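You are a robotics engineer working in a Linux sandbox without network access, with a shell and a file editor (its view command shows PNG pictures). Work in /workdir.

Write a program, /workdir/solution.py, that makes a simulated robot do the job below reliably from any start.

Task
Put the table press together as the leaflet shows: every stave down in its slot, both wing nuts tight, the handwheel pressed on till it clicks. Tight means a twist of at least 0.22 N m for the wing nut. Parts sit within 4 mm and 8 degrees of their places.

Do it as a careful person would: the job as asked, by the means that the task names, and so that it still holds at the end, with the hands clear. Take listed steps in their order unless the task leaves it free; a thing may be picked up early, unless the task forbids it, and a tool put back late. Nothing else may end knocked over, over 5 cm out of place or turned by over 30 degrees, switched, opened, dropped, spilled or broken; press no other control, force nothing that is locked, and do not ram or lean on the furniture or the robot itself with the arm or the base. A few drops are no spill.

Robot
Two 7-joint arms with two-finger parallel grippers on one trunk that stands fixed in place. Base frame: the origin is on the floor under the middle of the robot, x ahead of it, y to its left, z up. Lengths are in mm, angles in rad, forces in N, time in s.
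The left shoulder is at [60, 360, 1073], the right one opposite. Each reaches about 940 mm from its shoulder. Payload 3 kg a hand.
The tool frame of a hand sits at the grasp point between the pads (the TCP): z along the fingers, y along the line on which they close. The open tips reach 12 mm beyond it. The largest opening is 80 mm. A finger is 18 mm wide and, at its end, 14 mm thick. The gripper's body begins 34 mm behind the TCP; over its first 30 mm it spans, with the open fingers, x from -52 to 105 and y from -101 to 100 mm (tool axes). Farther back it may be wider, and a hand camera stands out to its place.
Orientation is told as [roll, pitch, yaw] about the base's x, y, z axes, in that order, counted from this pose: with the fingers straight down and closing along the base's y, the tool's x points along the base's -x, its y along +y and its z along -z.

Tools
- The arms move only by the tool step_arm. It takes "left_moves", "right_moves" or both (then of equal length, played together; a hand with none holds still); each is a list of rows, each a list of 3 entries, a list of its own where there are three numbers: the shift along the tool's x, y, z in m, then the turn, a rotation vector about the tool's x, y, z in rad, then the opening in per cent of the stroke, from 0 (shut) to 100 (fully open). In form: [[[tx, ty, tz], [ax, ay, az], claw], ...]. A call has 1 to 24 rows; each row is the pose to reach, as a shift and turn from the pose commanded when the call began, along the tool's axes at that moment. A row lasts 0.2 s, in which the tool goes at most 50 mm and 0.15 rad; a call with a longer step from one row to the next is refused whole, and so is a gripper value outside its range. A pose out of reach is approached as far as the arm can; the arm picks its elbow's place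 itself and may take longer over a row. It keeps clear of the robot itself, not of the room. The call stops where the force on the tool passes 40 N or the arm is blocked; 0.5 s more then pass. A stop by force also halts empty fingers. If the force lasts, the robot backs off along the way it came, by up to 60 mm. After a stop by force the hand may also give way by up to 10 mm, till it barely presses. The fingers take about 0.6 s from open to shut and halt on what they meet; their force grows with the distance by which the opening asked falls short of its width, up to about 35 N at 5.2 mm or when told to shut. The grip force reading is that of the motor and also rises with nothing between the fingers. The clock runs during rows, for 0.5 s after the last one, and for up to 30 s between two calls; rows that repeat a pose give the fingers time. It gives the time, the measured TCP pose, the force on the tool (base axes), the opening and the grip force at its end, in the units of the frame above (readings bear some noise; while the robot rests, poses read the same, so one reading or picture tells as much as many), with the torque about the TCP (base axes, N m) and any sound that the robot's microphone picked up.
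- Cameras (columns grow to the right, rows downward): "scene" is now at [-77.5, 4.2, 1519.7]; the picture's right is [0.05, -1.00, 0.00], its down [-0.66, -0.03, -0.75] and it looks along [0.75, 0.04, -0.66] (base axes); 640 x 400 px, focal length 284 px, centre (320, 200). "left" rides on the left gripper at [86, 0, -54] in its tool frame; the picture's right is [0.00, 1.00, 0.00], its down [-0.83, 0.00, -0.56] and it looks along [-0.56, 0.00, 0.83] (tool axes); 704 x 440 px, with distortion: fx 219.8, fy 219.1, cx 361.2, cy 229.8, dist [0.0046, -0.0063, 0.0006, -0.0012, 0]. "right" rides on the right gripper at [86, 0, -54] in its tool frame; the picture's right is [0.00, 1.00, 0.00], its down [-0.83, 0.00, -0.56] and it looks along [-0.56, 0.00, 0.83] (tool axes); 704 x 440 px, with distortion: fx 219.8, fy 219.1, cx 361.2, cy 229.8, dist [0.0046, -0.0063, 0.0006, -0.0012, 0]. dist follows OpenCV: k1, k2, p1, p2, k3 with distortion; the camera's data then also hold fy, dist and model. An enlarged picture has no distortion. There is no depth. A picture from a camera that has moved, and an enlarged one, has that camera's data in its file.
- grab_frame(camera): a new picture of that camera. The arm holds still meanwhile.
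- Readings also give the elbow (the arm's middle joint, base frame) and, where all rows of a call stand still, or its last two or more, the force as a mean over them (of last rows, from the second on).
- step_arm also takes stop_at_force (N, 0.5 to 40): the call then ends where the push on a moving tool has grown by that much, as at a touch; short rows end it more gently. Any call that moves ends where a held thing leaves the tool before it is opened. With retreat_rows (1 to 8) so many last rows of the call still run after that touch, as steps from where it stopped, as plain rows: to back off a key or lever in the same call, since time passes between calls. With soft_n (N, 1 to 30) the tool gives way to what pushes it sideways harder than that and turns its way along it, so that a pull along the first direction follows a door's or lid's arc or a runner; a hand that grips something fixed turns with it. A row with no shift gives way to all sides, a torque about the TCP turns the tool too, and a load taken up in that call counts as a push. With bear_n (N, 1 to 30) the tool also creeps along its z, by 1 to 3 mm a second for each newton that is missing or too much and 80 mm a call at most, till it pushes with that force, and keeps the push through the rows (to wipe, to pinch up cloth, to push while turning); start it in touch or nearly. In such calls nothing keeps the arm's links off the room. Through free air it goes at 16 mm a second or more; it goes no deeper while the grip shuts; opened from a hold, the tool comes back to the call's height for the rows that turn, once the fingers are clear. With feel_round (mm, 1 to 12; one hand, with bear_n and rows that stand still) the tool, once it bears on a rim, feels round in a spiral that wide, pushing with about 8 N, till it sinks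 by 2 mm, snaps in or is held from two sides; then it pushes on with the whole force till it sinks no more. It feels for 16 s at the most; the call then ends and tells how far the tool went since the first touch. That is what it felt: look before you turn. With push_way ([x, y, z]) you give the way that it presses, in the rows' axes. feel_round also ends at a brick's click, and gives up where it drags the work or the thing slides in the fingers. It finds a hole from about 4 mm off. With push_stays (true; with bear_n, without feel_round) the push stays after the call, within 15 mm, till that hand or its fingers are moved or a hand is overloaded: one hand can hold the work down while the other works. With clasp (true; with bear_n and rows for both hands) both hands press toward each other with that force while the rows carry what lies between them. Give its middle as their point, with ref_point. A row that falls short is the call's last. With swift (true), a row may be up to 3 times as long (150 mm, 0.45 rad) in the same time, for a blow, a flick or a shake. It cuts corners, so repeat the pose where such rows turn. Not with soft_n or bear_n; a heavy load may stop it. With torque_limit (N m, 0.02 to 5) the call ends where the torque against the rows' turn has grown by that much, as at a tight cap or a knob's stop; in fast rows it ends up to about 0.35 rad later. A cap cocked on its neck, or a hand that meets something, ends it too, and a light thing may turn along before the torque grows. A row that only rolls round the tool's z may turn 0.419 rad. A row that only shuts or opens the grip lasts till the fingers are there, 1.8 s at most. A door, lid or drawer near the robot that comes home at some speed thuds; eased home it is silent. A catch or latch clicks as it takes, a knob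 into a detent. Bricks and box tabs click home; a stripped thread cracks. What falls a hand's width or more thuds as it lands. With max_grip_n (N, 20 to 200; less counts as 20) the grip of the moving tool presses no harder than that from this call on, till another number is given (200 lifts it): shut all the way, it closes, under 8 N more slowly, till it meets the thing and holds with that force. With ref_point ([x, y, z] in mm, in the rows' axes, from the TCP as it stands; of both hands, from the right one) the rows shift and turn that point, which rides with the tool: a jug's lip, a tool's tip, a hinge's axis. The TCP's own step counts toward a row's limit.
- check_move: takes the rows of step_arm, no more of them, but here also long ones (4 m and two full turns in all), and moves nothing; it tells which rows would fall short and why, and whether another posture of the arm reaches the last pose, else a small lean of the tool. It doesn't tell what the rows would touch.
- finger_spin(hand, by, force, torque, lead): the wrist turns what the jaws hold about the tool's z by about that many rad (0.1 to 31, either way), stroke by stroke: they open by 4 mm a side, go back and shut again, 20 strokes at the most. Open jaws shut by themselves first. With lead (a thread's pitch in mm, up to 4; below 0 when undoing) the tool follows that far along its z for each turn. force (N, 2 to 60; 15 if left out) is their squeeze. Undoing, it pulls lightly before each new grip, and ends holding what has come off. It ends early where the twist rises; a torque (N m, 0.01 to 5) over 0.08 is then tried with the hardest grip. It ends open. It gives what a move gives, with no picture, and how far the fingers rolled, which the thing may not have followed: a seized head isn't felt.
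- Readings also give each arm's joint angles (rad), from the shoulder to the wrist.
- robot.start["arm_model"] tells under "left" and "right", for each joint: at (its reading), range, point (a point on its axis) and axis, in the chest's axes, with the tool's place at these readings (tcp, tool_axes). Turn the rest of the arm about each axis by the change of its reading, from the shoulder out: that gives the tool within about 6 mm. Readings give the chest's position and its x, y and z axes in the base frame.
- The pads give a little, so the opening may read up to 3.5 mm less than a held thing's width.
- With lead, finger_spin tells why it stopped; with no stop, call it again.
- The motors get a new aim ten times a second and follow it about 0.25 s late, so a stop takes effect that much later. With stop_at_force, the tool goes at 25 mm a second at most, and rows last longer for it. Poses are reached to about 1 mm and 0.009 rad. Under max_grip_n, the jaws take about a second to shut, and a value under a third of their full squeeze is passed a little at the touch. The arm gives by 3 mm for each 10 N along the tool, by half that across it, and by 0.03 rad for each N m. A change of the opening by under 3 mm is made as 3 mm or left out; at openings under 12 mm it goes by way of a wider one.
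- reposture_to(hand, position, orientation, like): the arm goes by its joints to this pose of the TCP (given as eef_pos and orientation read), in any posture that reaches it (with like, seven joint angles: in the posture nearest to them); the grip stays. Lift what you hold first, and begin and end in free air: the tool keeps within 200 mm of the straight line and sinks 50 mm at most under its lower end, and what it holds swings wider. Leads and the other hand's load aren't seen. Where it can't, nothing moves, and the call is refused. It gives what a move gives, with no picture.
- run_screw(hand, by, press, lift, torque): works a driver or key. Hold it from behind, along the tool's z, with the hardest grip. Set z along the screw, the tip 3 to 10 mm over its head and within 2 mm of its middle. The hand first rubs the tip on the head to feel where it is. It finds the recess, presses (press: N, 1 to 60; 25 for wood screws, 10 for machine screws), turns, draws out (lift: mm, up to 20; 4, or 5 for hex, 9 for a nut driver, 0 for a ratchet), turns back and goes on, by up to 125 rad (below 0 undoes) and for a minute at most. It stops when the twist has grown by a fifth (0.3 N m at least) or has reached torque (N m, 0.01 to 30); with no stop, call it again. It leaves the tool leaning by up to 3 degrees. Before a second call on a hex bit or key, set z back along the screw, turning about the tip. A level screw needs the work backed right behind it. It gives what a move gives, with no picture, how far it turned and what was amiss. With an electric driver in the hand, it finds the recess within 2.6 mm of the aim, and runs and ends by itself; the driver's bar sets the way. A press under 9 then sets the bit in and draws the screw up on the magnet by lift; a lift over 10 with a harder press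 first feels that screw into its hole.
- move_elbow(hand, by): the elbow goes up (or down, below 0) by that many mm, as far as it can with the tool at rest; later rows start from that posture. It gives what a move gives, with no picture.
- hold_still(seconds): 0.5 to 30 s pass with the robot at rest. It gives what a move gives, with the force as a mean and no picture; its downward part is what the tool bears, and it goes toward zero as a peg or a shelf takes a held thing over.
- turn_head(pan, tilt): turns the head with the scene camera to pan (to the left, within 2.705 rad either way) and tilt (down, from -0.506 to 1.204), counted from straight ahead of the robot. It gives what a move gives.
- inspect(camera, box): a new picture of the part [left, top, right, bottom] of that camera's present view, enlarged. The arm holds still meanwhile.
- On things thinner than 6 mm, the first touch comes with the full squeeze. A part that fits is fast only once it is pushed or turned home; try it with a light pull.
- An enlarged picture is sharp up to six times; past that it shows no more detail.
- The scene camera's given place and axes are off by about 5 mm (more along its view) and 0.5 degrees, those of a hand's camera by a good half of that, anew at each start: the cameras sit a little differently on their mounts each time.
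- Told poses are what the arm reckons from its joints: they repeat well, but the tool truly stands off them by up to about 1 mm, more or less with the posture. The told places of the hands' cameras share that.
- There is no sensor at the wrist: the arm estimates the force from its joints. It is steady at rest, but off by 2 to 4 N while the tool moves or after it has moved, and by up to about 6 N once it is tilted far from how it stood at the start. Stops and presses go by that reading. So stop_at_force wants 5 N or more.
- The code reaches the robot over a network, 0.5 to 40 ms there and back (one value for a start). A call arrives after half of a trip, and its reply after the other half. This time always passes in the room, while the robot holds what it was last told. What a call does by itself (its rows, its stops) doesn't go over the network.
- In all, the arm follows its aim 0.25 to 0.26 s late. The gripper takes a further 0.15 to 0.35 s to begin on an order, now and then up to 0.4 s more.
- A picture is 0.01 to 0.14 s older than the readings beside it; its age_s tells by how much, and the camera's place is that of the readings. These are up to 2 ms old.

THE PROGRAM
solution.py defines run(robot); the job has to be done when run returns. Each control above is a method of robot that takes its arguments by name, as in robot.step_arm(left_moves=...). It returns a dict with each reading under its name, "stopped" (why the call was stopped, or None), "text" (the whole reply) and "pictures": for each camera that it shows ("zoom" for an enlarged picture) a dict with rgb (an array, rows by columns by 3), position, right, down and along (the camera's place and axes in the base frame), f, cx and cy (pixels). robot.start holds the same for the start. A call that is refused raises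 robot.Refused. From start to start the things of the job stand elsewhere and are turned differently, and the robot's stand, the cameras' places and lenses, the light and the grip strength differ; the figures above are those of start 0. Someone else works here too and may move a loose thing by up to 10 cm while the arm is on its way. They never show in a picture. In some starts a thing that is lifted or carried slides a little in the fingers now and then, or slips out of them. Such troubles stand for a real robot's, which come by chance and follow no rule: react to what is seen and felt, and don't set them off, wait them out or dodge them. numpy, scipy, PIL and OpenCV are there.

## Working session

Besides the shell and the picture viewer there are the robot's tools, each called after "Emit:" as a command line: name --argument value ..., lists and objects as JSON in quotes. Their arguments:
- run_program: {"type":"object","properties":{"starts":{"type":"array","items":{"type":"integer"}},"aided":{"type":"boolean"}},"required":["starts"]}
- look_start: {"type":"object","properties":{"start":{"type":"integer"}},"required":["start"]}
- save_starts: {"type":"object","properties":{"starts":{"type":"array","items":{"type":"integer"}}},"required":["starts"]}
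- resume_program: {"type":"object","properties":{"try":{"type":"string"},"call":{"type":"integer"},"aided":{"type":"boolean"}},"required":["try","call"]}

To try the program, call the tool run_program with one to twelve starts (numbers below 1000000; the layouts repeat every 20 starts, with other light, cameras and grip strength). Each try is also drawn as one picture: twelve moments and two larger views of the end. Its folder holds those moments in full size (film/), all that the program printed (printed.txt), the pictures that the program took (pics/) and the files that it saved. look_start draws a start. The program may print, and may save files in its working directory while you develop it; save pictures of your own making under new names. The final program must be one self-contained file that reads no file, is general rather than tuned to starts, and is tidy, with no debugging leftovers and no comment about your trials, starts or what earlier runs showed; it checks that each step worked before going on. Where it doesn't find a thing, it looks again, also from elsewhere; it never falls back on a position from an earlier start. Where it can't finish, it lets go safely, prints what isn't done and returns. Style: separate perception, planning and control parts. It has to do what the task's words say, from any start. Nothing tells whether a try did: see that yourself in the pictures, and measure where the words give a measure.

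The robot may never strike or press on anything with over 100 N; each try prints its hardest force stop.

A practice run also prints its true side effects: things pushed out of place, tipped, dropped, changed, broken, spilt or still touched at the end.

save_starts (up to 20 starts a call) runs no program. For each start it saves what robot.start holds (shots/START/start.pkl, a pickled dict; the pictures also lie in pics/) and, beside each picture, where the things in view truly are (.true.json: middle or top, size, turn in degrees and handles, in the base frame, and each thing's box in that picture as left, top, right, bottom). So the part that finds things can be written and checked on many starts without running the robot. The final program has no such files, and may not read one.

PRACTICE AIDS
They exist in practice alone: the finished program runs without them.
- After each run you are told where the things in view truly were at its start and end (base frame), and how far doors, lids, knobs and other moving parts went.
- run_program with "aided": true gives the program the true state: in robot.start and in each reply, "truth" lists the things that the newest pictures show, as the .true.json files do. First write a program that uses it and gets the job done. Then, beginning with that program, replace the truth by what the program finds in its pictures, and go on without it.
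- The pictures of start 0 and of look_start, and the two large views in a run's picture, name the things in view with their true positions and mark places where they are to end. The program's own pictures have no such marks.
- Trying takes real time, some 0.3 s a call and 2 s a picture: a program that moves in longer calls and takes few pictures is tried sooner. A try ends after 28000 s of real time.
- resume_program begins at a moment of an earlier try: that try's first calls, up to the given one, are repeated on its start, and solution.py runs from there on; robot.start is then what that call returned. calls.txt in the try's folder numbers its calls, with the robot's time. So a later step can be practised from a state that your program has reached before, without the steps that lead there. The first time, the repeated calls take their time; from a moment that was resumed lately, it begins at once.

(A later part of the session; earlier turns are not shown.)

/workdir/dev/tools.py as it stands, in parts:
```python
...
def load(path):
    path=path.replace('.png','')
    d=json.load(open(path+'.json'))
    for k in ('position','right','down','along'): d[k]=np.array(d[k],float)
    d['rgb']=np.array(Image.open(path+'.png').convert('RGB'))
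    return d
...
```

Emit:
run_program --starts '[501,502,503,504,505,506,507,508,509,510]'

```text
start 501: the program ran to its end; ended at 1135 s after 690 calls; force stops 0; side effects: none; picture: runs/052_start501/film.png
truly, at the start (base frame, mm): strainer plate middle [909.0, 346.0, 754.0], turned -3.0 degrees; hoop middle [894.0, 192.0, 755.0], turned 88.0 degrees; press head middle [867.0, -139.0, 797.0], turned 84.0 degrees; stave middle [623.0, 410.0, 798.0], turned -82.0 degrees; stave middle [629.0, 364.0, 798.0], turned -82.0 degrees; stave middle [635.0, 319.0, 798.0], turned -82.0 degrees; stave middle [641.0, 273.0, 798.0], turned -82.0 degrees; stave middle [668.0, 416.0, 798.0], turned -82.0 degrees; stave middle [674.0, 370.0, 798.0], turned -82.0 degrees; stave middle [681.0, 325.0, 798.0], turned -82.0 degrees; stave middle [687.0, 279.0, 798.0], turned -82.0 degrees; stave middle [714.0, 422.0, 798.0], turned -82.0 degrees; stave middle [720.0, 377.0, 798.0], turned -82.0 degrees; stave middle [726.0, 331.0, 798.0], turned -82.0 degrees; stave middle [732.0, 285.0, 798.0], turned -82.0 degrees; washer middle [609.0, -238.0, 762.0], turned -85.0 degrees
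truly, at the end (base frame, mm): strainer plate middle [791.0, 51.0, 797.0], turned -79.0 degrees; hoop middle [791.0, 51.0, 876.0], turned 102.0 degrees; press head middle [790.0, 50.0, 955.0], turned 90.0 degrees; stave middle [727.0, 50.0, 825.0], turned 180.0 degrees; stave middle [790.0, 113.0, 825.0], turned -90.0 degrees; stave middle [790.0, -12.0, 825.0], turned -90.0 degrees; stave middle [844.0, 19.0, 825.0], turned 150.0 degrees; stave middle [736.0, 18.0, 825.0], turned -150.0 degrees; stave middle [736.0, 81.0, 825.0], turned -30.0 degrees; stave middle [821.0, -5.0, 825.0], turned -60.0 degrees; stave middle [844.0, 81.0, 825.0], turned -150.0 degrees; stave middle [759.0, -4.0, 825.0], turned 60.0 degrees; stave middle [759.0, 104.0, 825.0], turned 120.0 degrees; stave middle [822.0, 104.0, 825.0], turned -120.0 degrees; stave middle [853.0, 50.0, 825.0], turned 0.0 degrees; washer middle [790.0, 152.0, 942.0], turned -90.0 degrees

start 502: the program ran to its end; ended at 345 s after 162 calls; force stops 0; side effects: none; picture: runs/052_start502/film.png
truly, at the start (base frame, mm): strainer plate middle [768.0, 515.0, 754.0], turned 134.0 degrees; hoop middle [893.0, 301.0, 755.0], turned -143.0 degrees; press head middle [846.0, -248.0, 797.0], turned -93.0 degrees; stave middle [602.0, 388.0, 798.0], turned -92.0 degrees; stave middle [601.0, 342.0, 798.0], turned -92.0 degrees; stave middle [600.0, 296.0, 798.0], turned -92.0 degrees; stave middle [599.0, 250.0, 798.0], turned -92.0 degrees; stave middle [648.0, 387.0, 798.0], turned -92.0 degrees; stave middle [647.0, 341.0, 798.0], turned -92.0 degrees; stave middle [646.0, 295.0, 798.0], turned -92.0 degrees; stave middle [645.0, 249.0, 798.0], turned -92.0 degrees; stave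 middle [694.0, 385.0, 798.0], turned -92.0 degrees; stave middle [693.0, 339.0, 798.0], turned -92.0 degrees; stave middle [692.0, 293.0, 798.0], turned -92.0 degrees; stave middle [691.0, 247.0, 798.0], turned -92.0 degrees; washer middle [621.0, -192.0, 762.0], turned -86.0 degrees
truly, at the end (base frame, mm): strainer plate middle [768.0, 515.0, 754.0], turned 134.0 degrees; hoop middle [893.0, 301.0, 755.0], turned -143.0 degrees; press head middle [846.0, -248.0, 797.0], turned -93.0 degrees; stave middle [602.0, 388.0, 798.0], turned -92.0 degrees; stave middle [601.0, 342.0, 798.0], turned -92.0 degrees; stave middle [600.0, 296.0, 798.0], turned -92.0 degrees; stave middle [599.0, 250.0, 798.0], turned -92.0 degrees; stave middle [648.0, 387.0, 798.0], turned -92.0 degrees; stave middle [647.0, 341.0, 798.0], turned -92.0 degrees; stave middle [646.0, 295.0, 798.0], turned -92.0 degrees; stave middle [645.0, 249.0, 798.0], turned -92.0 degrees; stave middle [694.0, 385.0, 798.0], turned -92.0 degrees; stave middle [693.0, 339.0, 798.0], turned -92.0 degrees; stave middle [692.0, 293.0, 798.0], turned -92.0 degrees; stave middle [691.0, 247.0, 798.0], turned -92.0 degrees; washer middle [621.0, -192.0, 762.0], turned -86.0 degrees
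Stopped, because the hoop isn't to be seen.
Not done: the strainer plate, the stave at 0 degrees, the stave at 30 degrees, the stave at -30 degrees, the stave at 60 degrees, the stave at -60 degrees, the stave at -90 degrees, the stave at 90 degrees, the stave at 120 degrees, the stave at -120 degrees, the stave at 150 degrees, the stave at -150 degrees, the stave at 180 degrees, the hoop, the press head, the left washer, the right washer, the left wing nut, the right wing nut, the handwheel

start 503: the program ran to its end; ended at 1139 s after 683 calls; force stops 0; side effects: none; picture: runs/052_start503/film.png
truly, at the start (base frame, mm): strainer plate middle [715.0, 432.0, 754.0], turned 108.0 degrees; hoop middle [889.0, 295.0, 755.0], turned 176.0 degrees; press head middle [865.0, -224.0, 797.0], turned 106.0 degrees; stave middle [618.0, 287.0, 798.0], turned -79.0 degrees; stave middle [627.0, 242.0, 798.0], turned -79.0 degrees; stave middle [636.0, 196.0, 798.0], turned -79.0 degrees; stave middle [645.0, 151.0, 798.0], turned -79.0 degrees; stave middle [663.0, 296.0, 798.0], turned -79.0 degrees; stave middle [672.0, 250.0, 798.0], turned -79.0 degrees; stave middle [681.0, 205.0, 798.0], turned -79.0 degrees; stave middle [690.0, 160.0, 798.0], turned -79.0 degrees; stave middle [709.0, 305.0, 798.0], turned -79.0 degrees; stave middle [718.0, 259.0, 798.0], turned -79.0 degrees; stave middle [726.0, 214.0, 798.0], turned -79.0 degrees; stave middle [735.0, 169.0, 798.0], turned -79.0 degrees; washer middle [601.0, -359.0, 762.0], turned -83.0 degrees
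truly, at the end (base frame, mm): strainer plate middle [789.0, 1.0, 797.0], turned 99.0 degrees; hoop middle [790.0, 1.0, 876.0], turned 160.0 degrees; press head middle [790.0, -1.0, 955.0], turned 90.0 degrees; stave middle [728.0, 0.0, 825.0], turned 180.0 degrees; stave middle [790.0, 63.0, 825.0], turned -90.0 degrees; stave middle [790.0, -62.0, 825.0], turned -90.0 degrees; stave middle [844.0, 31.0, 825.0], turned -150.0 degrees; stave middle [736.0, -31.0, 825.0], turned -150.0 degrees; stave middle [759.0, -54.0, 825.0], turned -120.0 degrees; stave middle [821.0, -54.0, 825.0], turned -60.0 degrees; stave middle [852.0, 0.0, 825.0], turned 0.0 degrees; stave middle [736.0, 31.0, 825.0], turned -30.0 degrees; stave middle [758.0, 54.0, 825.0], turned -60.0 degrees; stave middle [821.0, 54.0, 825.0], turned -120.0 degrees; stave middle [844.0, -31.0, 825.0], turned 150.0 degrees; washer middle [790.0, 101.0, 942.0], turned -45.0 degrees

start 504: the program ran to its end; ended at 1116 s after 691 calls; force stops 0; side effects: none; picture: runs/052_start504/film.png
truly, at the start (base frame, mm): strainer plate middle [896.0, 489.0, 754.0], turned 119.0 degrees; hoop middle [891.0, 282.0, 755.0], turned -15.0 degrees; press head middle [925.0, -336.0, 797.0], turned -84.0 degrees; stave middle [604.0, 478.0, 798.0], turned -86.0 degrees; stave middle [607.0, 432.0, 798.0], turned -86.0 degrees; stave middle [610.0, 386.0, 798.0], turned -86.0 degrees; stave middle [613.0, 340.0, 798.0], turned -86.0 degrees; stave middle [650.0, 481.0, 798.0], turned -86.0 degrees; stave middle [653.0, 435.0, 798.0], turned -86.0 degrees; stave middle [656.0, 389.0, 798.0], turned -86.0 degrees; stave middle [659.0, 343.0, 798.0], turned -86.0 degrees; stave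 middle [696.0, 484.0, 798.0], turned -86.0 degrees; stave middle [699.0, 438.0, 798.0], turned -86.0 degrees; stave middle [702.0, 392.0, 798.0], turned -86.0 degrees; stave middle [705.0, 346.0, 798.0], turned -86.0 degrees; washer middle [717.0, -289.0, 762.0], turned -70.0 degrees
truly, at the end (base frame, mm): strainer plate middle [790.0, 101.0, 797.0], turned 74.0 degrees; hoop middle [789.0, 101.0, 876.0], turned 30.0 degrees; press head middle [790.0, 100.0, 955.0], turned -90.0 degrees; stave middle [727.0, 100.0, 825.0], turned -180.0 degrees; stave middle [790.0, 163.0, 825.0], turned -90.0 degrees; stave middle [790.0, 37.0, 825.0], turned -90.0 degrees; stave middle [844.0, 69.0, 825.0], turned 150.0 degrees; stave middle [736.0, 69.0, 825.0], turned -150.0 degrees; stave middle [759.0, 46.0, 825.0], turned -120.0 degrees; stave middle [822.0, 46.0, 825.0], turned -60.0 degrees; stave middle [844.0, 131.0, 825.0], turned -149.0 degrees; stave middle [736.0, 131.0, 825.0], turned -30.0 degrees; stave middle [759.0, 154.0, 825.0], turned 120.0 degrees; stave middle [822.0, 154.0, 825.0], turned -120.0 degrees; stave middle [853.0, 100.0, 825.0], turned 179.0 degrees; washer middle [790.0, 202.0, 942.0], turned -45.0 degrees

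start 505: the program ran to its end; ended at 1442 s after 864 calls; force stops 0; side effects: none; picture: runs/052_start505/film.png
truly, at the start (base frame, mm): strainer plate middle [846.0, 456.0, 754.0], turned 51.0 degrees; hoop middle [923.0, 247.0, 755.0], turned -99.0 degrees; press head middle [930.0, -233.0, 797.0], turned -68.0 degrees; stave middle [692.0, 259.0, 798.0], turned -106.0 degrees; stave middle [679.0, 214.0, 798.0], turned -106.0 degrees; stave middle [667.0, 170.0, 798.0], turned -106.0 degrees; stave middle [654.0, 126.0, 798.0], turned -106.0 degrees; stave middle [736.0, 246.0, 798.0], turned -106.0 degrees; stave middle [724.0, 202.0, 798.0], turned -106.0 degrees; stave middle [711.0, 158.0, 798.0], turned -106.0 degrees; stave middle [699.0, 113.0, 798.0], turned -106.0 degrees; stave middle [780.0, 234.0, 798.0], turned -106.0 degrees; stave middle [768.0, 189.0, 798.0], turned -106.0 degrees; stave middle [755.0, 145.0, 798.0], turned -106.0 degrees; stave middle [743.0, 101.0, 798.0], turned -106.0 degrees; washer middle [717.0, -226.0, 762.0], turned -127.0 degrees
truly, at the end (base frame, mm): strainer plate middle [840.0, 0.0, 797.0], turned 21.0 degrees; hoop middle [839.0, -1.0, 876.0], turned -112.0 degrees; press head middle [839.0, 1.0, 955.0], turned -90.0 degrees; stave middle [778.0, 0.0, 825.0], turned 180.0 degrees; stave middle [786.0, -31.0, 825.0], turned -150.0 degrees; stave middle [840.0, -62.0, 825.0], turned -90.0 degrees; stave middle [871.0, 54.0, 825.0], turned -120.0 degrees; stave middle [809.0, -54.0, 825.0], turned -120.0 degrees; stave middle [809.0, 54.0, 825.0], turned 120.0 degrees; stave middle [840.0, 62.0, 825.0], turned -90.0 degrees; stave middle [894.0, -31.0, 825.0], turned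 150.0 degrees; stave middle [786.0, 32.0, 825.0], turned -30.0 degrees; stave middle [871.0, -54.0, 825.0], turned -60.0 degrees; stave middle [894.0, 31.0, 825.0], turned -150.0 degrees; stave middle [902.0, 0.0, 825.0], turned 0.0 degrees; washer middle [839.0, 102.0, 942.0], turned -165.0 degrees

start 506: the program ran to its end; ended at 587 s after 226 calls; force stops 0; side effects: none; picture: runs/052_start506/film.png
truly, at the start (base frame, mm): strainer plate middle [919.0, 292.0, 754.0], turned -11.0 degrees; hoop middle [874.0, 55.0, 755.0], turned 180.0 degrees; press head middle [883.0, -358.0, 797.0], turned 94.0 degrees; stave middle [604.0, 111.0, 798.0], turned -71.0 degrees; stave middle [619.0, 68.0, 798.0], turned -71.0 degrees; stave middle [634.0, 24.0, 798.0], turned -71.0 degrees; stave middle [648.0, -20.0, 798.0], turned -71.0 degrees; stave middle [648.0, 126.0, 798.0], turned -71.0 degrees; stave middle [663.0, 82.0, 798.0], turned -71.0 degrees; stave middle [677.0, 39.0, 798.0], turned -71.0 degrees; stave middle [692.0, -5.0, 798.0], turned -71.0 degrees; stave middle [692.0, 141.0, 798.0], turned -71.0 degrees; stave middle [706.0, 97.0, 798.0], turned -71.0 degrees; stave middle [721.0, 53.0, 798.0], turned -71.0 degrees; stave middle [736.0, 10.0, 798.0], turned -71.0 degrees; washer middle [677.0, -417.0, 762.0], turned -103.0 degrees
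truly, at the end (base frame, mm): strainer plate middle [791.0, -99.0, 797.0], turned -41.0 degrees; hoop middle [874.0, 55.0, 755.0], turned 180.0 degrees; press head middle [883.0, -358.0, 797.0], turned 94.0 degrees; stave middle [604.0, 111.0, 798.0], turned -71.0 degrees; stave middle [619.0, 68.0, 798.0], turned -71.0 degrees; stave middle [634.0, 24.0, 798.0], turned -71.0 degrees; stave middle [648.0, -20.0, 798.0], turned -71.0 degrees; stave middle [648.0, 126.0, 798.0], turned -71.0 degrees; stave middle [663.0, 82.0, 798.0], turned -71.0 degrees; stave middle [677.0, 39.0, 798.0], turned -71.0 degrees; stave middle [950.0, -76.0, 744.0], turned -139.0 degrees; stave middle [692.0, 141.0, 798.0], turned -71.0 degrees; stave middle [706.0, 97.0, 798.0], turned -71.0 degrees; stave middle [721.0, 53.0, 798.0], turned -71.0 degrees; stave middle [736.0, 10.0, 798.0], turned -71.0 degrees; washer middle [677.0, -417.0, 762.0], turned -103.0 degrees
Stopped, because no arm can bring the stave to its place.
Not done: the stave at 0 degrees, the stave at 30 degrees, the stave at -30 degrees, the stave at 60 degrees, the stave at -60 degrees, the stave at -90 degrees, the stave at 90 degrees, the stave at 120 degrees, the stave at -120 degrees, the stave at 150 degrees, the stave at -150 degrees, the stave at 180 degrees, the hoop, the press head, the left washer, the right washer, the left wing nut, the right wing nut, the handwheel

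start 507: the program ran to its end; ended at 1227 s after 767 calls; force stops 0; side effects: none; picture: runs/052_start507/film.png
truly, at the start (base frame, mm): strainer plate middle [798.0, 549.0, 754.0], turned -1.0 degrees; hoop middle [835.0, 299.0, 755.0], turned 96.0 degrees; press head middle [848.0, -152.0, 797.0], turned -87.0 degrees; stave middle [591.0, 340.0, 798.0], turned -90.0 degrees; stave middle [591.0, 294.0, 798.0], turned -90.0 degrees; stave middle [591.0, 248.0, 798.0], turned -90.0 degrees; stave middle [591.0, 202.0, 798.0], turned -90.0 degrees; stave middle [637.0, 340.0, 798.0], turned -90.0 degrees; stave middle [637.0, 294.0, 798.0], turned -90.0 degrees; stave middle [637.0, 248.0, 798.0], turned -90.0 degrees; stave middle [637.0, 202.0, 798.0], turned -90.0 degrees; stave middle [683.0, 340.0, 798.0], turned -90.0 degrees; stave middle [683.0, 294.0, 798.0], turned -90.0 degrees; stave middle [683.0, 248.0, 798.0], turned -90.0 degrees; stave middle [683.0, 202.0, 798.0], turned -90.0 degrees; washer middle [640.0, -208.0, 762.0], turned -82.0 degrees
truly, at the end (base frame, mm): strainer plate middle [790.0, 50.0, 797.0], turned -46.0 degrees; hoop middle [790.0, 50.0, 876.0], turned 67.0 degrees; press head middle [790.0, 51.0, 955.0], turned -90.0 degrees; stave middle [727.0, 50.0, 825.0], turned 180.0 degrees; stave middle [790.0, 113.0, 825.0], turned -90.0 degrees; stave middle [790.0, -13.0, 825.0], turned -90.0 degrees; stave middle [821.0, -4.0, 825.0], turned -60.0 degrees; stave middle [736.0, 19.0, 825.0], turned -150.0 degrees; stave middle [736.0, 82.0, 825.0], turned -30.0 degrees; stave middle [821.0, 104.0, 825.0], turned -120.0 degrees; stave middle [844.0, 81.0, 825.0], turned -150.0 degrees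; stave middle [759.0, -4.0, 825.0], turned 60.0 degrees; stave middle [759.0, 104.0, 825.0], turned 120.0 degrees; stave middle [844.0, 18.0, 825.0], turned 150.0 degrees; stave middle [853.0, 50.0, 825.0], turned 0.0 degrees; washer middle [790.0, 151.0, 942.0], turned -135.0 degrees

start 508: the program ran to its end; ended at 1124 s after 662 calls; force stops 0; side effects: none; picture: runs/052_start508/film.png
truly, at the start (base frame, mm): strainer plate middle [792.0, 395.0, 754.0], turned 151.0 degrees; hoop middle [884.0, 194.0, 755.0], turned 82.0 degrees; press head middle [955.0, -411.0, 797.0], turned 123.0 degrees; stave middle [613.0, 274.0, 798.0], turned -95.0 degrees; stave middle [609.0, 228.0, 798.0], turned -95.0 degrees; stave middle [605.0, 182.0, 798.0], turned -95.0 degrees; stave middle [601.0, 136.0, 798.0], turned -95.0 degrees; stave middle [659.0, 270.0, 798.0], turned -95.0 degrees; stave middle [655.0, 224.0, 798.0], turned -95.0 degrees; stave middle [651.0, 178.0, 798.0], turned -95.0 degrees; stave middle [647.0, 132.0, 798.0], turned -95.0 degrees; stave middle [704.0, 266.0, 798.0], turned -95.0 degrees; stave middle [701.0, 220.0, 798.0], turned -95.0 degrees; stave middle [697.0, 175.0, 798.0], turned -95.0 degrees; stave middle [693.0, 129.0, 798.0], turned -95.0 degrees; washer middle [694.0, -382.0, 762.0], turned -106.0 degrees
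truly, at the end (base frame, mm): strainer plate middle [790.0, -50.0, 797.0], turned -119.0 degrees; hoop middle [790.0, -50.0, 876.0], turned 37.0 degrees; press head middle [790.0, -51.0, 955.0], turned 90.0 degrees; stave middle [727.0, -50.0, 825.0], turned 180.0 degrees; stave middle [790.0, 13.0, 825.0], turned -90.0 degrees; stave middle [790.0, -112.0, 825.0], turned -90.0 degrees; stave middle [821.0, 4.0, 825.0], turned -120.0 degrees; stave middle [736.0, -81.0, 825.0], turned -150.0 degrees; stave middle [759.0, -104.0, 825.0], turned -120.0 degrees; stave middle [822.0, -104.0, 825.0], turned -60.0 degrees; stave middle [844.0, -18.0, 825.0], turned -150.0 degrees; stave middle [736.0, -18.0, 825.0], turned -30.0 degrees; stave middle [759.0, 4.0, 825.0], turned 120.0 degrees; stave middle [844.0, -81.0, 825.0], turned 150.0 degrees; stave middle [852.0, -50.0, 825.0], turned 0.0 degrees; washer middle [790.0, 51.0, 942.0], turned -44.0 degrees

start 509: the program ran to its end; ended at 1289 s after 733 calls; force stops 0; side effects: none; picture: runs/052_start509/film.png
truly, at the start (base frame, mm): strainer plate middle [712.0, 477.0, 754.0], turned -178.0 degrees; hoop middle [919.0, 365.0, 755.0], turned 172.0 degrees; press head middle [905.0, -369.0, 797.0], turned 108.0 degrees; stave middle [611.0, 292.0, 798.0], turned -69.0 degrees; stave middle [627.0, 249.0, 798.0], turned -69.0 degrees; stave middle [644.0, 206.0, 798.0], turned -69.0 degrees; stave middle [660.0, 163.0, 798.0], turned -69.0 degrees; stave middle [654.0, 309.0, 798.0], turned -69.0 degrees; stave middle [670.0, 266.0, 798.0], turned -69.0 degrees; stave middle [687.0, 223.0, 798.0], turned -69.0 degrees; stave middle [703.0, 180.0, 798.0], turned -69.0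 degrees; stave middle [697.0, 325.0, 798.0], turned -69.0 degrees; stave middle [713.0, 282.0, 798.0], turned -69.0 degrees; stave middle [730.0, 239.0, 798.0], turned -69.0 degrees; stave middle [746.0, 196.0, 798.0], turned -69.0 degrees; washer middle [664.0, -268.0, 762.0], turned -119.0 degrees
truly, at the end (base frame, mm): strainer plate middle [788.0, 50.0, 797.0], turned 150.0 degrees; hoop middle [791.0, 51.0, 876.0], turned 113.0 degrees; press head middle [791.0, 50.0, 955.0], turned 90.0 degrees; stave middle [790.0, 112.0, 825.0], turned -90.0 degrees; stave middle [790.0, -12.0, 825.0], turned -90.0 degrees; stave middle [822.0, 104.0, 825.0], turned -120.0 degrees; stave middle [844.0, 81.0, 825.0], turned -150.0 degrees; stave middle [736.0, 82.0, 825.0], turned -30.0 degrees; stave middle [728.0, 50.0, 825.0], turned 180.0 degrees; stave middle [844.0, 19.0, 825.0], turned -30.0 degrees; stave middle [853.0, 50.0, 825.0], turned 180.0 degrees; stave middle [759.0, -4.0, 825.0], turned -120.0 degrees; stave middle [822.0, -4.0, 825.0], turned -60.0 degrees; stave middle [736.0, 19.0, 825.0], turned -150.0 degrees; stave middle [759.0, 105.0, 825.0], turned -60.0 degrees; washer middle [789.0, 152.0, 942.0], turned -170.0 degrees

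start 510: the program ran to its end; ended at 1118 s after 688 calls; force stops 0; side effects: none; picture: runs/052_start510/film.png
truly, at the start (base frame, mm): strainer plate middle [672.0, 542.0, 754.0], turned 178.0 degrees; hoop middle [832.0, 285.0, 755.0], turned 67.0 degrees; press head middle [878.0, -238.0, 797.0], turned -107.0 degrees; stave middle [595.0, 385.0, 798.0], turned -89.0 degrees; stave middle [596.0, 339.0, 798.0], turned -89.0 degrees; stave middle [597.0, 293.0, 798.0], turned -89.0 degrees; stave middle [597.0, 247.0, 798.0], turned -89.0 degrees; stave middle [641.0, 386.0, 798.0], turned -89.0 degrees; stave middle [642.0, 340.0, 798.0], turned -89.0 degrees; stave middle [643.0, 294.0, 798.0], turned -89.0 degrees; stave middle [643.0, 248.0, 798.0], turned -89.0 degrees; stave middle [687.0, 387.0, 798.0], turned -89.0 degrees; stave middle [688.0, 341.0, 798.0], turned -89.0 degrees; stave middle [689.0, 295.0, 798.0], turned -89.0 degrees; stave middle [689.0, 249.0, 798.0], turned -89.0 degrees; washer middle [659.0, -215.0, 762.0], turned -106.0 degrees
truly, at the end (base frame, mm): strainer plate middle [790.0, 51.0, 797.0], turned 133.0 degrees; hoop middle [790.0, 50.0, 876.0], turned 67.0 degrees; press head middle [789.0, 49.0, 955.0], turned -90.0 degrees; stave middle [727.0, 50.0, 825.0], turned 180.0 degrees; stave middle [790.0, 113.0, 825.0], turned -90.0 degrees; stave middle [790.0, -12.0, 825.0], turned -90.0 degrees; stave middle [821.0, 104.0, 825.0], turned -120.0 degrees; stave middle [736.0, 19.0, 825.0], turned -150.0 degrees; stave middle [736.0, 81.0, 825.0], turned -30.0 degrees; stave middle [821.0, -4.0, 825.0], turned -60.0 degrees; stave middle [844.0, 81.0, 825.0], turned -150.0 degrees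; stave middle [758.0, -4.0, 825.0], turned 60.0 degrees; stave middle [758.0, 104.0, 825.0], turned 120.0 degrees; stave middle [844.0, 18.0, 825.0], turned 150.0 degrees; stave middle [853.0, 50.0, 825.0], turned 180.0 degrees; washer middle [790.0, 152.0, 942.0], turned 180.0 degrees
```

```bash
cd /workdir; ls runs/052_start502/pics | grep png | tr '\n' ' '; echo; ls runs/052_start506/pics | grep png | tr '\n' ' '; python3 - <<'E'
import glob,cv2,json,numpy as np
def sheet(run,sl,out,cols=3,w=470):
    pics=sorted(glob.glob(f'runs/{run}/pics/*_zoom.png'),key=lambda p:int(p.split('/')[-1].split('_')[0]))[sl]
    ims=[]
    for p in pics:
        im=cv2.imread(p)
        if json.load(open(p[:-3]+'json'))['position'][0]>0: im=im[::-1,::-1].copy()
        im=cv2.resize(im,(w,w*5//8),interpolation=cv2.INTER_AREA); cv2.putText(im,p.split('/')[-1][:3],(4,20),0,0.6,(0,255,255),2); ims.append(im)
    while len(ims)%cols: ims.append(ims[0]*0)
    cv2.imwrite(out,np.vstack([np.hstack(ims[i:i+cols]) for i in range(0,len(ims),cols)]))
sheet('052_start502',slice(0,6),'/tmp/e1.png')
sheet('052_start506',slice(14,42),'/tmp/e2.png',4,350)
E
```

```text
000_left.png 000_right.png 000_scene.png 003_zoom.png 004_zoom.png 005_zoom.png 010_zoom.png 013_zoom.png 020_zoom.png 026_zoom.png 027_zoom.png 028_zoom.png 033_zoom.png 036_zoom.png 043_zoom.png 049_zoom.png 050_zoom.png 051_zoom.png 056_zoom.png 059_zoom.png 066_zoom.png 072_zoom.png 073_zoom.png 074_zoom.png 079_zoom.png 082_zoom.png 089_zoom.png 095_zoom.png 096_zoom.png 097_zoom.png 102_zoom.png 105_zoom.png 112_zoom.png 117_zoom.png 118_zoom.png 119_zoom.png 124_zoom.png 127_zoom.png 133_zoom.png 139_zoom.png 140_zoom.png 141_zoom.png 146_zoom.png 149_zoom.png 155_zoom.png 161_zoom.png 162_zoom.png 163_zoom.png 168_zoom.png 171_zoom.png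 177_zoom.png 
000_left.png 000_right.png 000_scene.png 003_zoom.png 004_zoom.png 005_zoom.png 006_zoom.png 012_zoom.png 015_zoom.png 019_zoom.png 020_zoom.png 023_zoom.png 024_zoom.png 026_zoom.png 033_zoom.png 036_zoom.png 040_zoom.png 041_zoom.png 045_zoom.png 046_zoom.png 047_zoom.png 051_zoom.png 053_zoom.png 062_zoom.png 077_zoom.png 080_zoom.png 088_zoom.png 091_zoom.png 101_zoom.png 105_zoom.png 107_zoom.png 121_zoom.png 122_zoom.png 123_zoom.png 128_zoom.png 135_zoom.png 138_zoom.png 141_zoom.png 142_zoom.png 144_zoom.png 146_zoom.png 147_zoom.png 151_zoom.png 158_zoom.png 161_zoom.png 164_zoom.png 165_zoom.png 167_zoom.png 169_zoom.png 170_zoom.png 174_zoom.png 180_zoom.png 184_zoom.png 185_zoom.png 186_zoom.png 188_zoom.png 189_zoom.png 193_zoom.png 199_zoom.png 202_zoom.png 203_zoom.png 205_zoom.png 207_zoom.png 208_zoom.png 212_zoom.png 218_zoom.png 221_zoom.png 222_zoom.png 224_zoom.png 226_zoom.png 227_zoom.png 231_zoom.png 237_zoom.png 240_zoom.png 241_zoom.png 243_zoom.png 245_zoom.png 246_zoom.png 250_zoom.png 256_zoom.png 259_zoom.png 260_zoom.png 
```

View /tmp/e1.png

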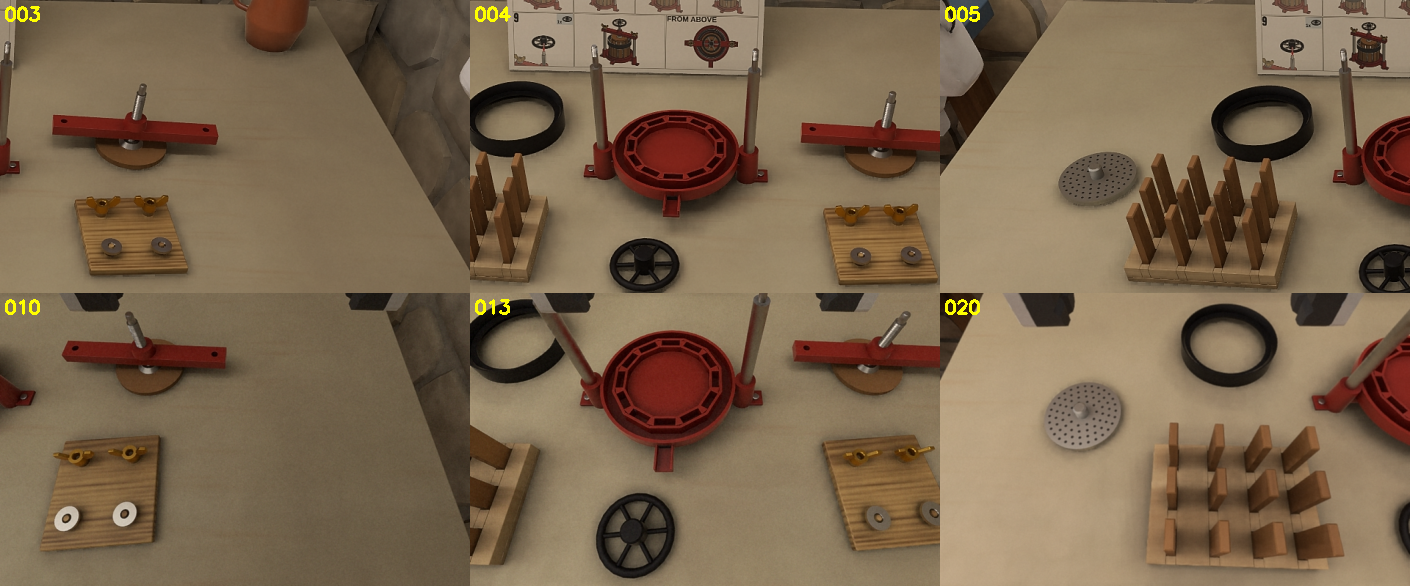

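View /tmp/e2.png

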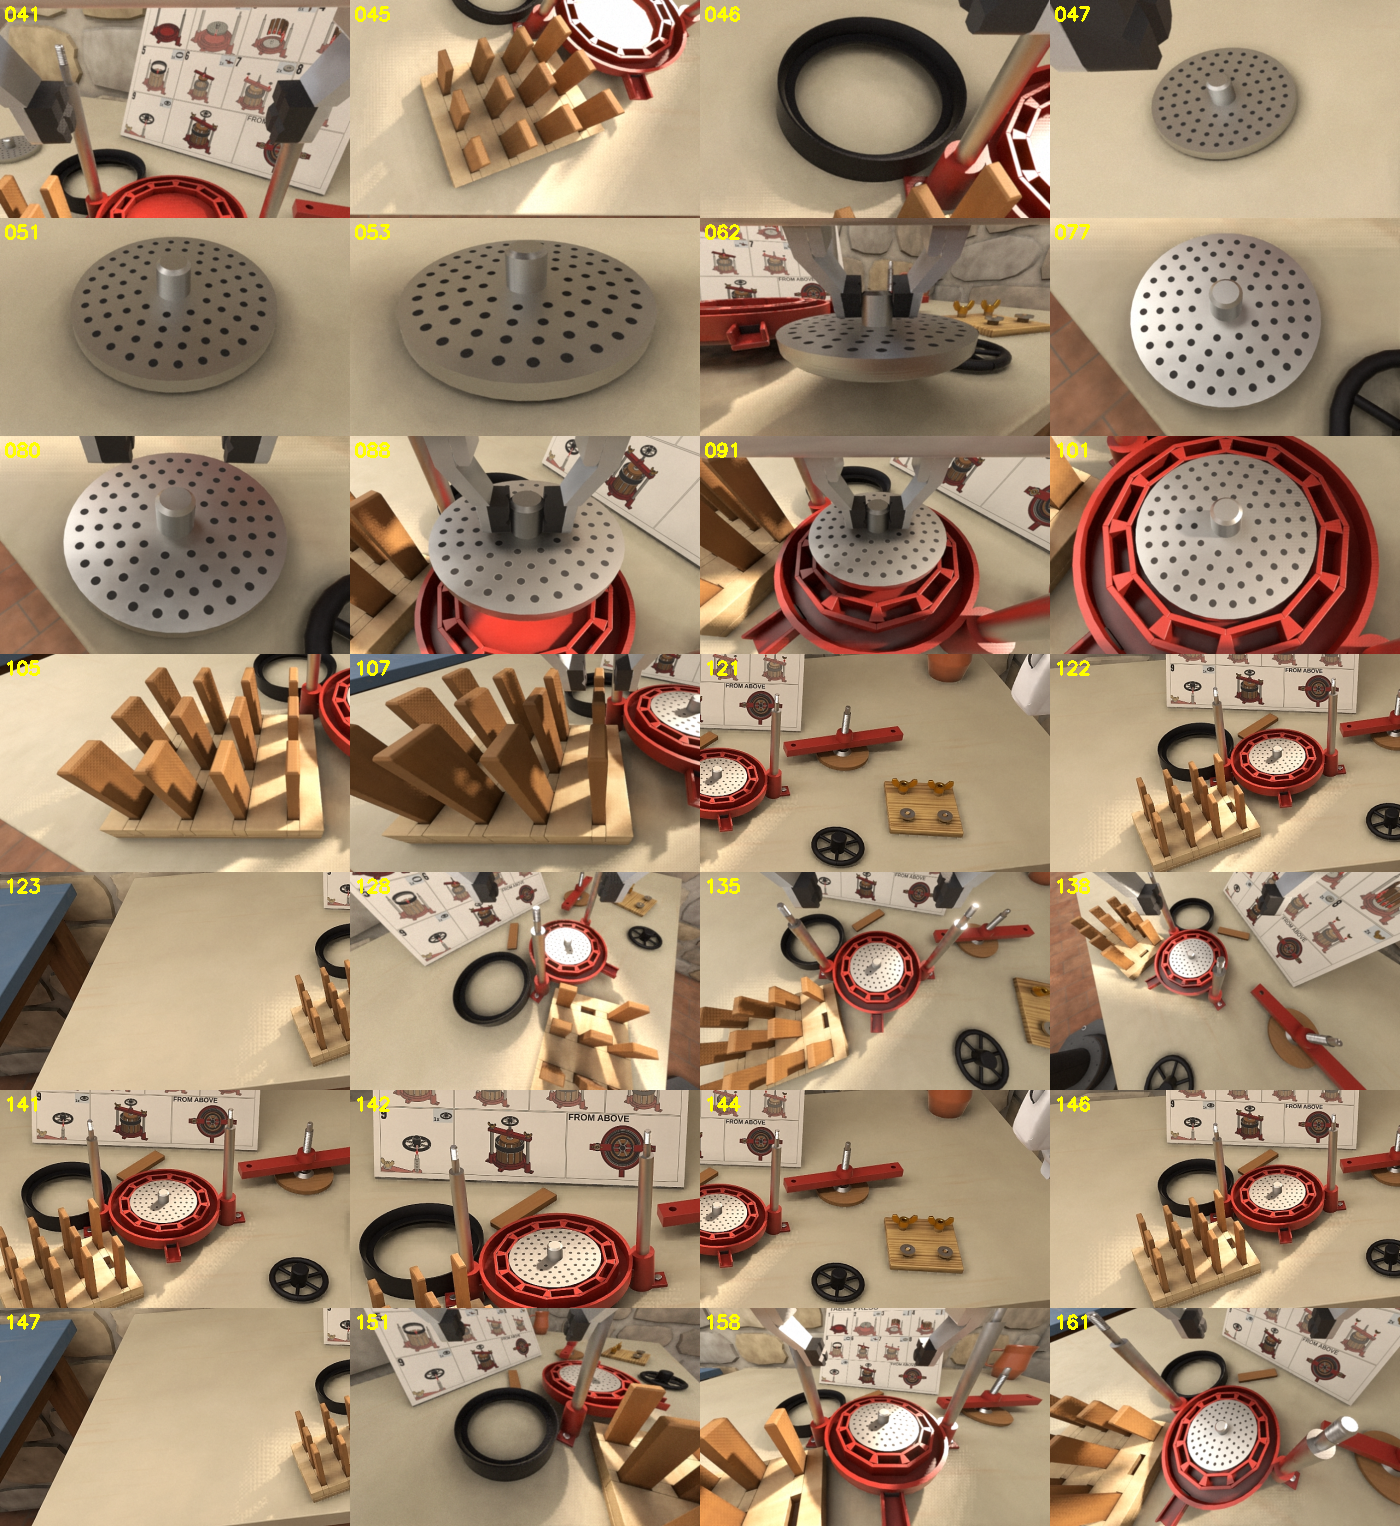

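```bash
cd /workdir; sed -n 560,640p src/c_planning.py; sed -n 1,190p src/c_planning.py
```

```text
        (side, grip, start) for side, grip, start in product(SHOULDERS, grips, like_poses(thing, thing.at))
        if room.cost(side, column(start @ grip.tool, 45), grip.opening) < math.inf]
    least = min(4.0 if thing.balls()[:, 2].min() < TABLE + 5 else -1.0, room.gap_to(thing.shape, thing.at) - 1)
    for length, heading in product((40, 80, 120, 160) if holds else (), (180, 210, 150, 240, 120, 270, 90, 280, 80)):
        shifts = steps_toward(heading, length)
        end = shifted(thing.at, shifts[-1])
        if (Thing(thing.shape, end).balls()[:, 0].min() > room.front + 15
                and min(room.gap_to(thing.shape, shifted(thing.at, s)) for s in shifts) > least):
            best = best_drag(room, thing, holds, shifts)
            if best and of_use(end):
                return best
    return None


def tips_behind(points):
    """Poses of shut fingertips that stand behind these points, to push them along x; each with a cost."""
    lane = points[np.abs(points[:, 1]) < 16]
    for yaw, tilt in product(np.arange(0, 360, 45) * DEG, tilts(45, 15)):
        behind = lane[:, 0].min() - 4 - 9 * abs(math.cos(yaw)) - 14 * abs(math.sin(yaw))
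        for rank, height in enumerate(np.linspace(lane[:, 2].min() + 2.5, lane[:, 2].max() - 4, 3)):
            yield tool_pose((behind, 0, height + 9 * abs(math.sin(tilt))), yaw, tilt), 2 * rank + abs(tilt) / DEG / 5


def tips_on_top(points):
    """Poses of shut fingertips that press on those of the points which lie round the z axis; each with a cost."""
    top = points[np.hypot(*points[:, :2].T) < 18, 2].max()
    for yaw, tilt in product(np.arange(0, 360, 45) * DEG, tilts(45, 15)):
        yield tool_pose((0, 0, top - 2.5), yaw, tilt) @ upright(-9 * np.sign(tilt)), abs(tilt) / DEG / 5


def plan_shove(things, thing, tips):
    """The last resort for a small part: shut fingertips shove a spot of it toward the open and toward the robot.

    Only the way of that spot has to be free, as the rest of the part can swing round.
    """
    room, alone, strokes = Room(others(things, thing)), Room([thing]), []
    spots = thing.centre + np.outer((-35, 0, 35) if thing.shape is STAVE else 0, thing.at[:3, 2])
    for spot, heading, length in product(spots, range(90, 271, 30), (50, 100)):
        shifts = steps_toward(heading, length)
        gaps = [room.gap_to(WASHER, pose(spot + shift)) for shift in shifts]
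        if (spot + shifts[-1])[0] > room.front + 50 and min(gaps) > min(gaps[0] - 1, 1):
            jam = min(room.gap_to(thing.shape, shifted(thing.at, shifts[1])) + 1, 0)
            gain = gaps[-1] - gaps[0] - 0.2 * shifts[-1, 0] + 3 * jam + 20 * np.random.random()
            strokes.append((gain, upright(*spot[:2], 0, heading * DEG), shifts))
    for _, frame, shifts in sorted(strokes, key=lambda stroke: -stroke[0]):
        tools = [(frame @ tip @ TIP_TO_TOOL, cost) for tip, cost in tips(carry(inverse(frame), thing.balls()[:, :3]))]
        holds = [(side, Grip(inverse(thing.at) @ tool, 0, 0, cost), thing.at) for tool, cost in tools
                 if tips is tips_on_top or alone.gap_to(hand_shape(0), tool) > 2 for side in SHOULDERS]
        best = best_drag(room, thing, holds, shifts)
        if best:
            return best
    return None


def plan_move(things, parts, goals):
    """The next transfer of one of these like parts on its way to one of the goals."""
    if parts[0].toppled:
        return plan_rescue(things, parts[0], goals) or plan_drag(things, parts[0], goals)
    best = plan_transfer(things, [(part, part.at) for part in parts], goals)
    for part in parts[:2] if not best or best.cost >= EASY else ():
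        first = plan_relay(things, part, goals, min(EASY, best.cost - 8) if best else math.inf)
        if first:
            return first
    if best or parts[0].holder:
        return best
    return plan_drag(things, parts[0], goals) or plan_pinch(things, parts[0], parts[0].at, [
        righting_goals(things, parts[0])])


def plan_clearing(things, thing, goals, plan):
    """A transfer that takes away a neighbour which keeps this plan from finding a way for a part."""
    near = sorted((other for other in others(things, thing)
                   if other.shape in GRIPS and (not other.holder or other.shape is thing.shape is STAVE)),
                  key=lambda other: cdist(other.balls()[:, :2], thing.balls()[:, :2]).min())
    for count in [count for count in (1, 2, 4, 8, 16) if count < 2 * len(near)]:
        wanted = plan(others(things, *near[:count]))
        for other in near[:count] if wanted else ():
            if not wanted.hindered_by(other):
                continue
            places = [goals] * (other.shape is STAVE and other.holder is not things[0])
            places += standing_places(things + [Thing(thing.shape, wanted.goal.rest)], other)


# =============================================================================
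# Planning: what an arm can reach, and what it would hit
# =============================================================================

SHOULDERS = {"left": np.array([60.0, 360.0, 1073.0]), "right": np.array([60.0, -360.0, 1073.0])}
UPPER_ARM, FOREARM, HAND_LENGTH, WRIST_OFFSET = 326.6, 392.7, 207.0, 88.0
FOREARM_KINK, EASY_BEND = 12.1 * DEG, 52 * DEG
ROLL_MIDDLE = {"left": -45 * DEG, "right": 45 * DEG}
ROLL_RANGE = 164 * DEG
TRAVEL_HEIGHT = TABLE + 125
EASY = 46.0
SMALL = (STAVE, WASHER, NUT)
TIP_TO_TOOL = upright(z=-12)


def wrist_of(side, tool):
    """The middle of the wrist, and the direction from the hand's axis to it."""
    axis = tool[:3, 2]
    flange = tool[:3, 3] - HAND_LENGTH * axis
    home = (SHOULDERS[side] - flange) * (1, 1, 0)
    inward = unit(home - (home @ axis) * axis)
    return flange + WRIST_OFFSET * inward, inward


def roll_of(side, tool):
    """The angle of the arm's last joint, counted from the middle of its range."""
    inward = wrist_of(side, tool)[1]
    return wrap(math.atan2(inward @ tool[:3, 1], inward @ tool[:3, 0]) - ROLL_MIDDLE[side])


def bend_of(side, tool):
    """How far the hand is bent up from the forearm, with the elbow high."""
    out = wrist_of(side, tool)[0] - SHOULDERS[side]
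    stretch = np.linalg.norm(out)
    corner = math.acos(min((FOREARM ** 2 + stretch ** 2 - UPPER_ARM ** 2) / (2 * FOREARM * stretch), 1))
    dip = math.asin(-out[2] / stretch) + corner + FOREARM_KINK
    return math.asin(tool[:3, 2] @ turn("z", math.atan2(out[1], out[0])) @ turn("y", dip)[:, 2])


def reach_left(side, tool, nearest=300):
    """How many mm the arm could still stretch at this pose; below 0 if it can't take the pose."""
    stretch = np.linalg.norm(wrist_of(side, tool)[0] - SHOULDERS[side])
    return min(UPPER_ARM + FOREARM - stretch, stretch - nearest, (ROLL_RANGE - abs(roll_of(side, tool))) / DEG - 8)


def between(side, start, end, shares):
    """Poses on the way between two, turning the way round that the last joint allows."""
    def parts(tool):
        swing = Rotation.align_vectors([tool[:3, 2]], [-UP])[0]
        yaw = yaw_of(swing.inv().as_matrix() @ tool[:3, :3] @ FINGERS_DOWN)
        out = tool[:3, 3] - HAND_LENGTH * tool[:3, 2] - SHOULDERS[side]
        likely = math.atan2(out[1], out[0]) + ROLL_MIDDLE[side] + roll_of(side, tool)
        return np.r_[tool[:3, 3], swing.as_rotvec(), likely + wrap(yaw - likely)]

    first, last = parts(start), parts(end)
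    mixed = first + np.outer(shares, last - first)
    turns = Rotation.from_rotvec(mixed[:, 3:6]) * Rotation.from_rotvec(np.outer(mixed[:, 6], UP))
    return [pose(p, r @ FINGERS_DOWN) for p, r in zip(mixed[:, :3], turns.as_matrix())]


def sampled(side, corners, shift, angle):
    """Poses along a way through these corners, at most a shift and an angle apart."""
    poses = []
    for start, end in zip(corners, corners[1:]):
        probe = between(side, start, end, np.linspace(0, 1, 5))
        turned = 4 * max(angle_between(a, b) for a, b in zip(probe, probe[1:]))
        count = math.ceil(max(gap_between(start, end) / shift, turned / angle, 1e-6))
        poses += between(side, start, end, np.arange(1, count + 1) / count)
    return poses


@dataclass
class Load:
    """A part in a hand: its pose in the tool's frame, the fingers' width on it, and the opening that frees it."""
    thing: Thing
    grip: np.ndarray
    width: float
    opening: float

    def __post_init__(self):
        self.first_grip = self.grip

    @property
    def slid(self):
        return gap_between(self.grip, self.first_grip) > 3


def lowest_point(tool, opening, load):
    bodies = [(tool, hand_shape(round(opening)))] + ([(tool @ load.grip, load.thing.shape)] if load else [])
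    return min(carry(at, shape.balls[:, :3])[:, 2].min() for at, shape in bodies)


class Room:
    """The things that a hand has to keep clear of."""

    def __init__(self, things):
        self.balls = np.vstack([thing.balls() for thing in things])
        self.front = things[0].place[0] + TABLE_FRONT

    def gap_to(self, shape, at):
        """The least distance from a part at this pose to a thing (40 at most)."""
        local = carry(inverse(at), self.balls[:, :3])
        near = np.linalg.norm(local, axis=1) < 170
        return min(40.0, (shape.distance(local[near]) - self.balls[near, 3]).min()) if near.any() else 40.0

    def lets_rise(self, shape, at):
        """Whether a part can be lifted straight up from this pose."""
        least = min(1.5, self.gap_to(shape, at) - 2)
        return all(self.gap_to(shape, raised(at, height)) > least for height in (12, 24, 36, 48))

    def clearance(self, side, tool, opening, load=None):
        """The least distance from the hand, its wrist and its load to a thing or the table (40 at most)."""
        points, radii = self.balls[:, :3], self.balls[:, 3]
        local = carry(inverse(tool), points)
        near = (np.abs(local - (25, 0, -120)) < (125, 150, 175)).all(1)
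        gaps = [40.0, lowest_point(tool, opening, load) - TABLE + 3]
        if near.any():
            gaps.append((hand_shape(round(opening)).distance(local[near]) - radii[near]).min())
        wrist, inward = wrist_of(side, tool)
        high = points[:, 2] > wrist[2] - 130
        if high.any():
            across = 70 * np.cross(tool[:3, 2], inward)
            home = unit(SHOULDERS[side] - wrist)
            centres = wrist + np.array([-across, 0 * across, across, 70 * home, 140 * home])
            gaps.append((cdist(centres, points[high]) - radii[high]).min() - 54)
        if load:
            gaps.append(self.gap_to(load.thing.shape, tool @ load.grip))
        return min(gaps)

    def routes(self, side, start, end, opening, load=None):
        """Free ways from one pose to another, as lists of corners; the short ones come first."""
        wanted = [min(22.0, self.clearance(side, p, opening, load) - 1.5) for p in (start, end)]
        least_reach = min(4.0, reach_left(side, start) - 1, reach_left(side, end) - 1)

        def free(corners):
            poses = sampled(side, [start, *corners], 18, 0.1)
            if any(reach_left(side, p, 240) < least_reach for p in poses):
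                return False
            for p in poses[len(poses) // 2:] + poses[:len(poses) // 2]:
                away = [max(gap_between(p, q) + 100 * angle_between(p, q) - 50, 0) for q in (start, end)]
                if self.clearance(side, p, opening, load) < min(22.0, *(w + 0.1 * a for w, a in zip(wanted, away))):
                    return False
            return True

        def homeward(tool, by):
            return shifted(tool, by * unit((SHOULDERS[side] - tool[:3, 3]) * (1, 0.5, 0)))

        def overhangs(corners):
            return bool(load) and min(p[0, 3] for p in corners) < min(self.front + 40, start[0, 3], end[0, 3]) - 1

        lacks = [max(TRAVEL_HEIGHT - lowest_point(p, opening, load), 0) for p in (start, end)]
        if (max(lacks) < 5 or np.linalg.norm((end - start)[:2, 3]) < 70) and free([end]):
            yield [end]
        top, ways = max(start[2, 3] + lacks[0], end[2, 3] + lacks[1]), []
        for rise, back in sorted(product((0, 40, 85, 140), (0, 50, 120, 200)), key=sum):
            first, last = (raised(p, top + rise - p[2, 3]) for p in (start, end))
            ways.append([first, homeward(between(side, first, last, [0.5])[0], back), last, end])
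            if back:
                ways += [[homeward(first, back), homeward(last, back), end],
                         [first, homeward(first, back), homeward(last, back), last, end],
                         [first, shifted(first, (-back, 0, 0)), shifted(last, (-back, 0, 0)), last, end]]
        yield from filter(free, sorted(ways, key=overhangs))

    def cost(self, side, poses, opening, care=1):
        """The cost of passing through these poses: it grows as reach, clearance or the wrist's range get scarce."""
        reach = min(reach_left(side, p) for p in poses)
        if reach < 1 + 5 * care:
            return math.inf
        gap = 40.0
        for p in poses:
            gap = min(gap, self.clearance(side, p, opening))
            if gap < 2 * care:
                return math.inf
        return 30 / max(gap - 1, 0.5) + 40 / reach + 4 * max(bend_of(side, poses[0]) - EASY_BEND, 0) / DEG


def column(tool, height):
    return [raised(tool, h) for h in (0, height, 12, *np.arange(30, height - 10, 25))]


def look_pose(target, distance, yaw, elevation):
    """The tool's pose in which its camera looks at the target, downward by the elevation."""
    tool = tool_pose((0, 0, 0), yaw, math.asin(CAMERA_IN_TOOL[2, 2]) - elevation)
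    camera = tool @ CAMERA_IN_TOOL
    return shifted(tool, target - distance * camera[:3, 2] - camera[:3, 3])


def vantage(room, side, target, distance, yaw, elevation):
```

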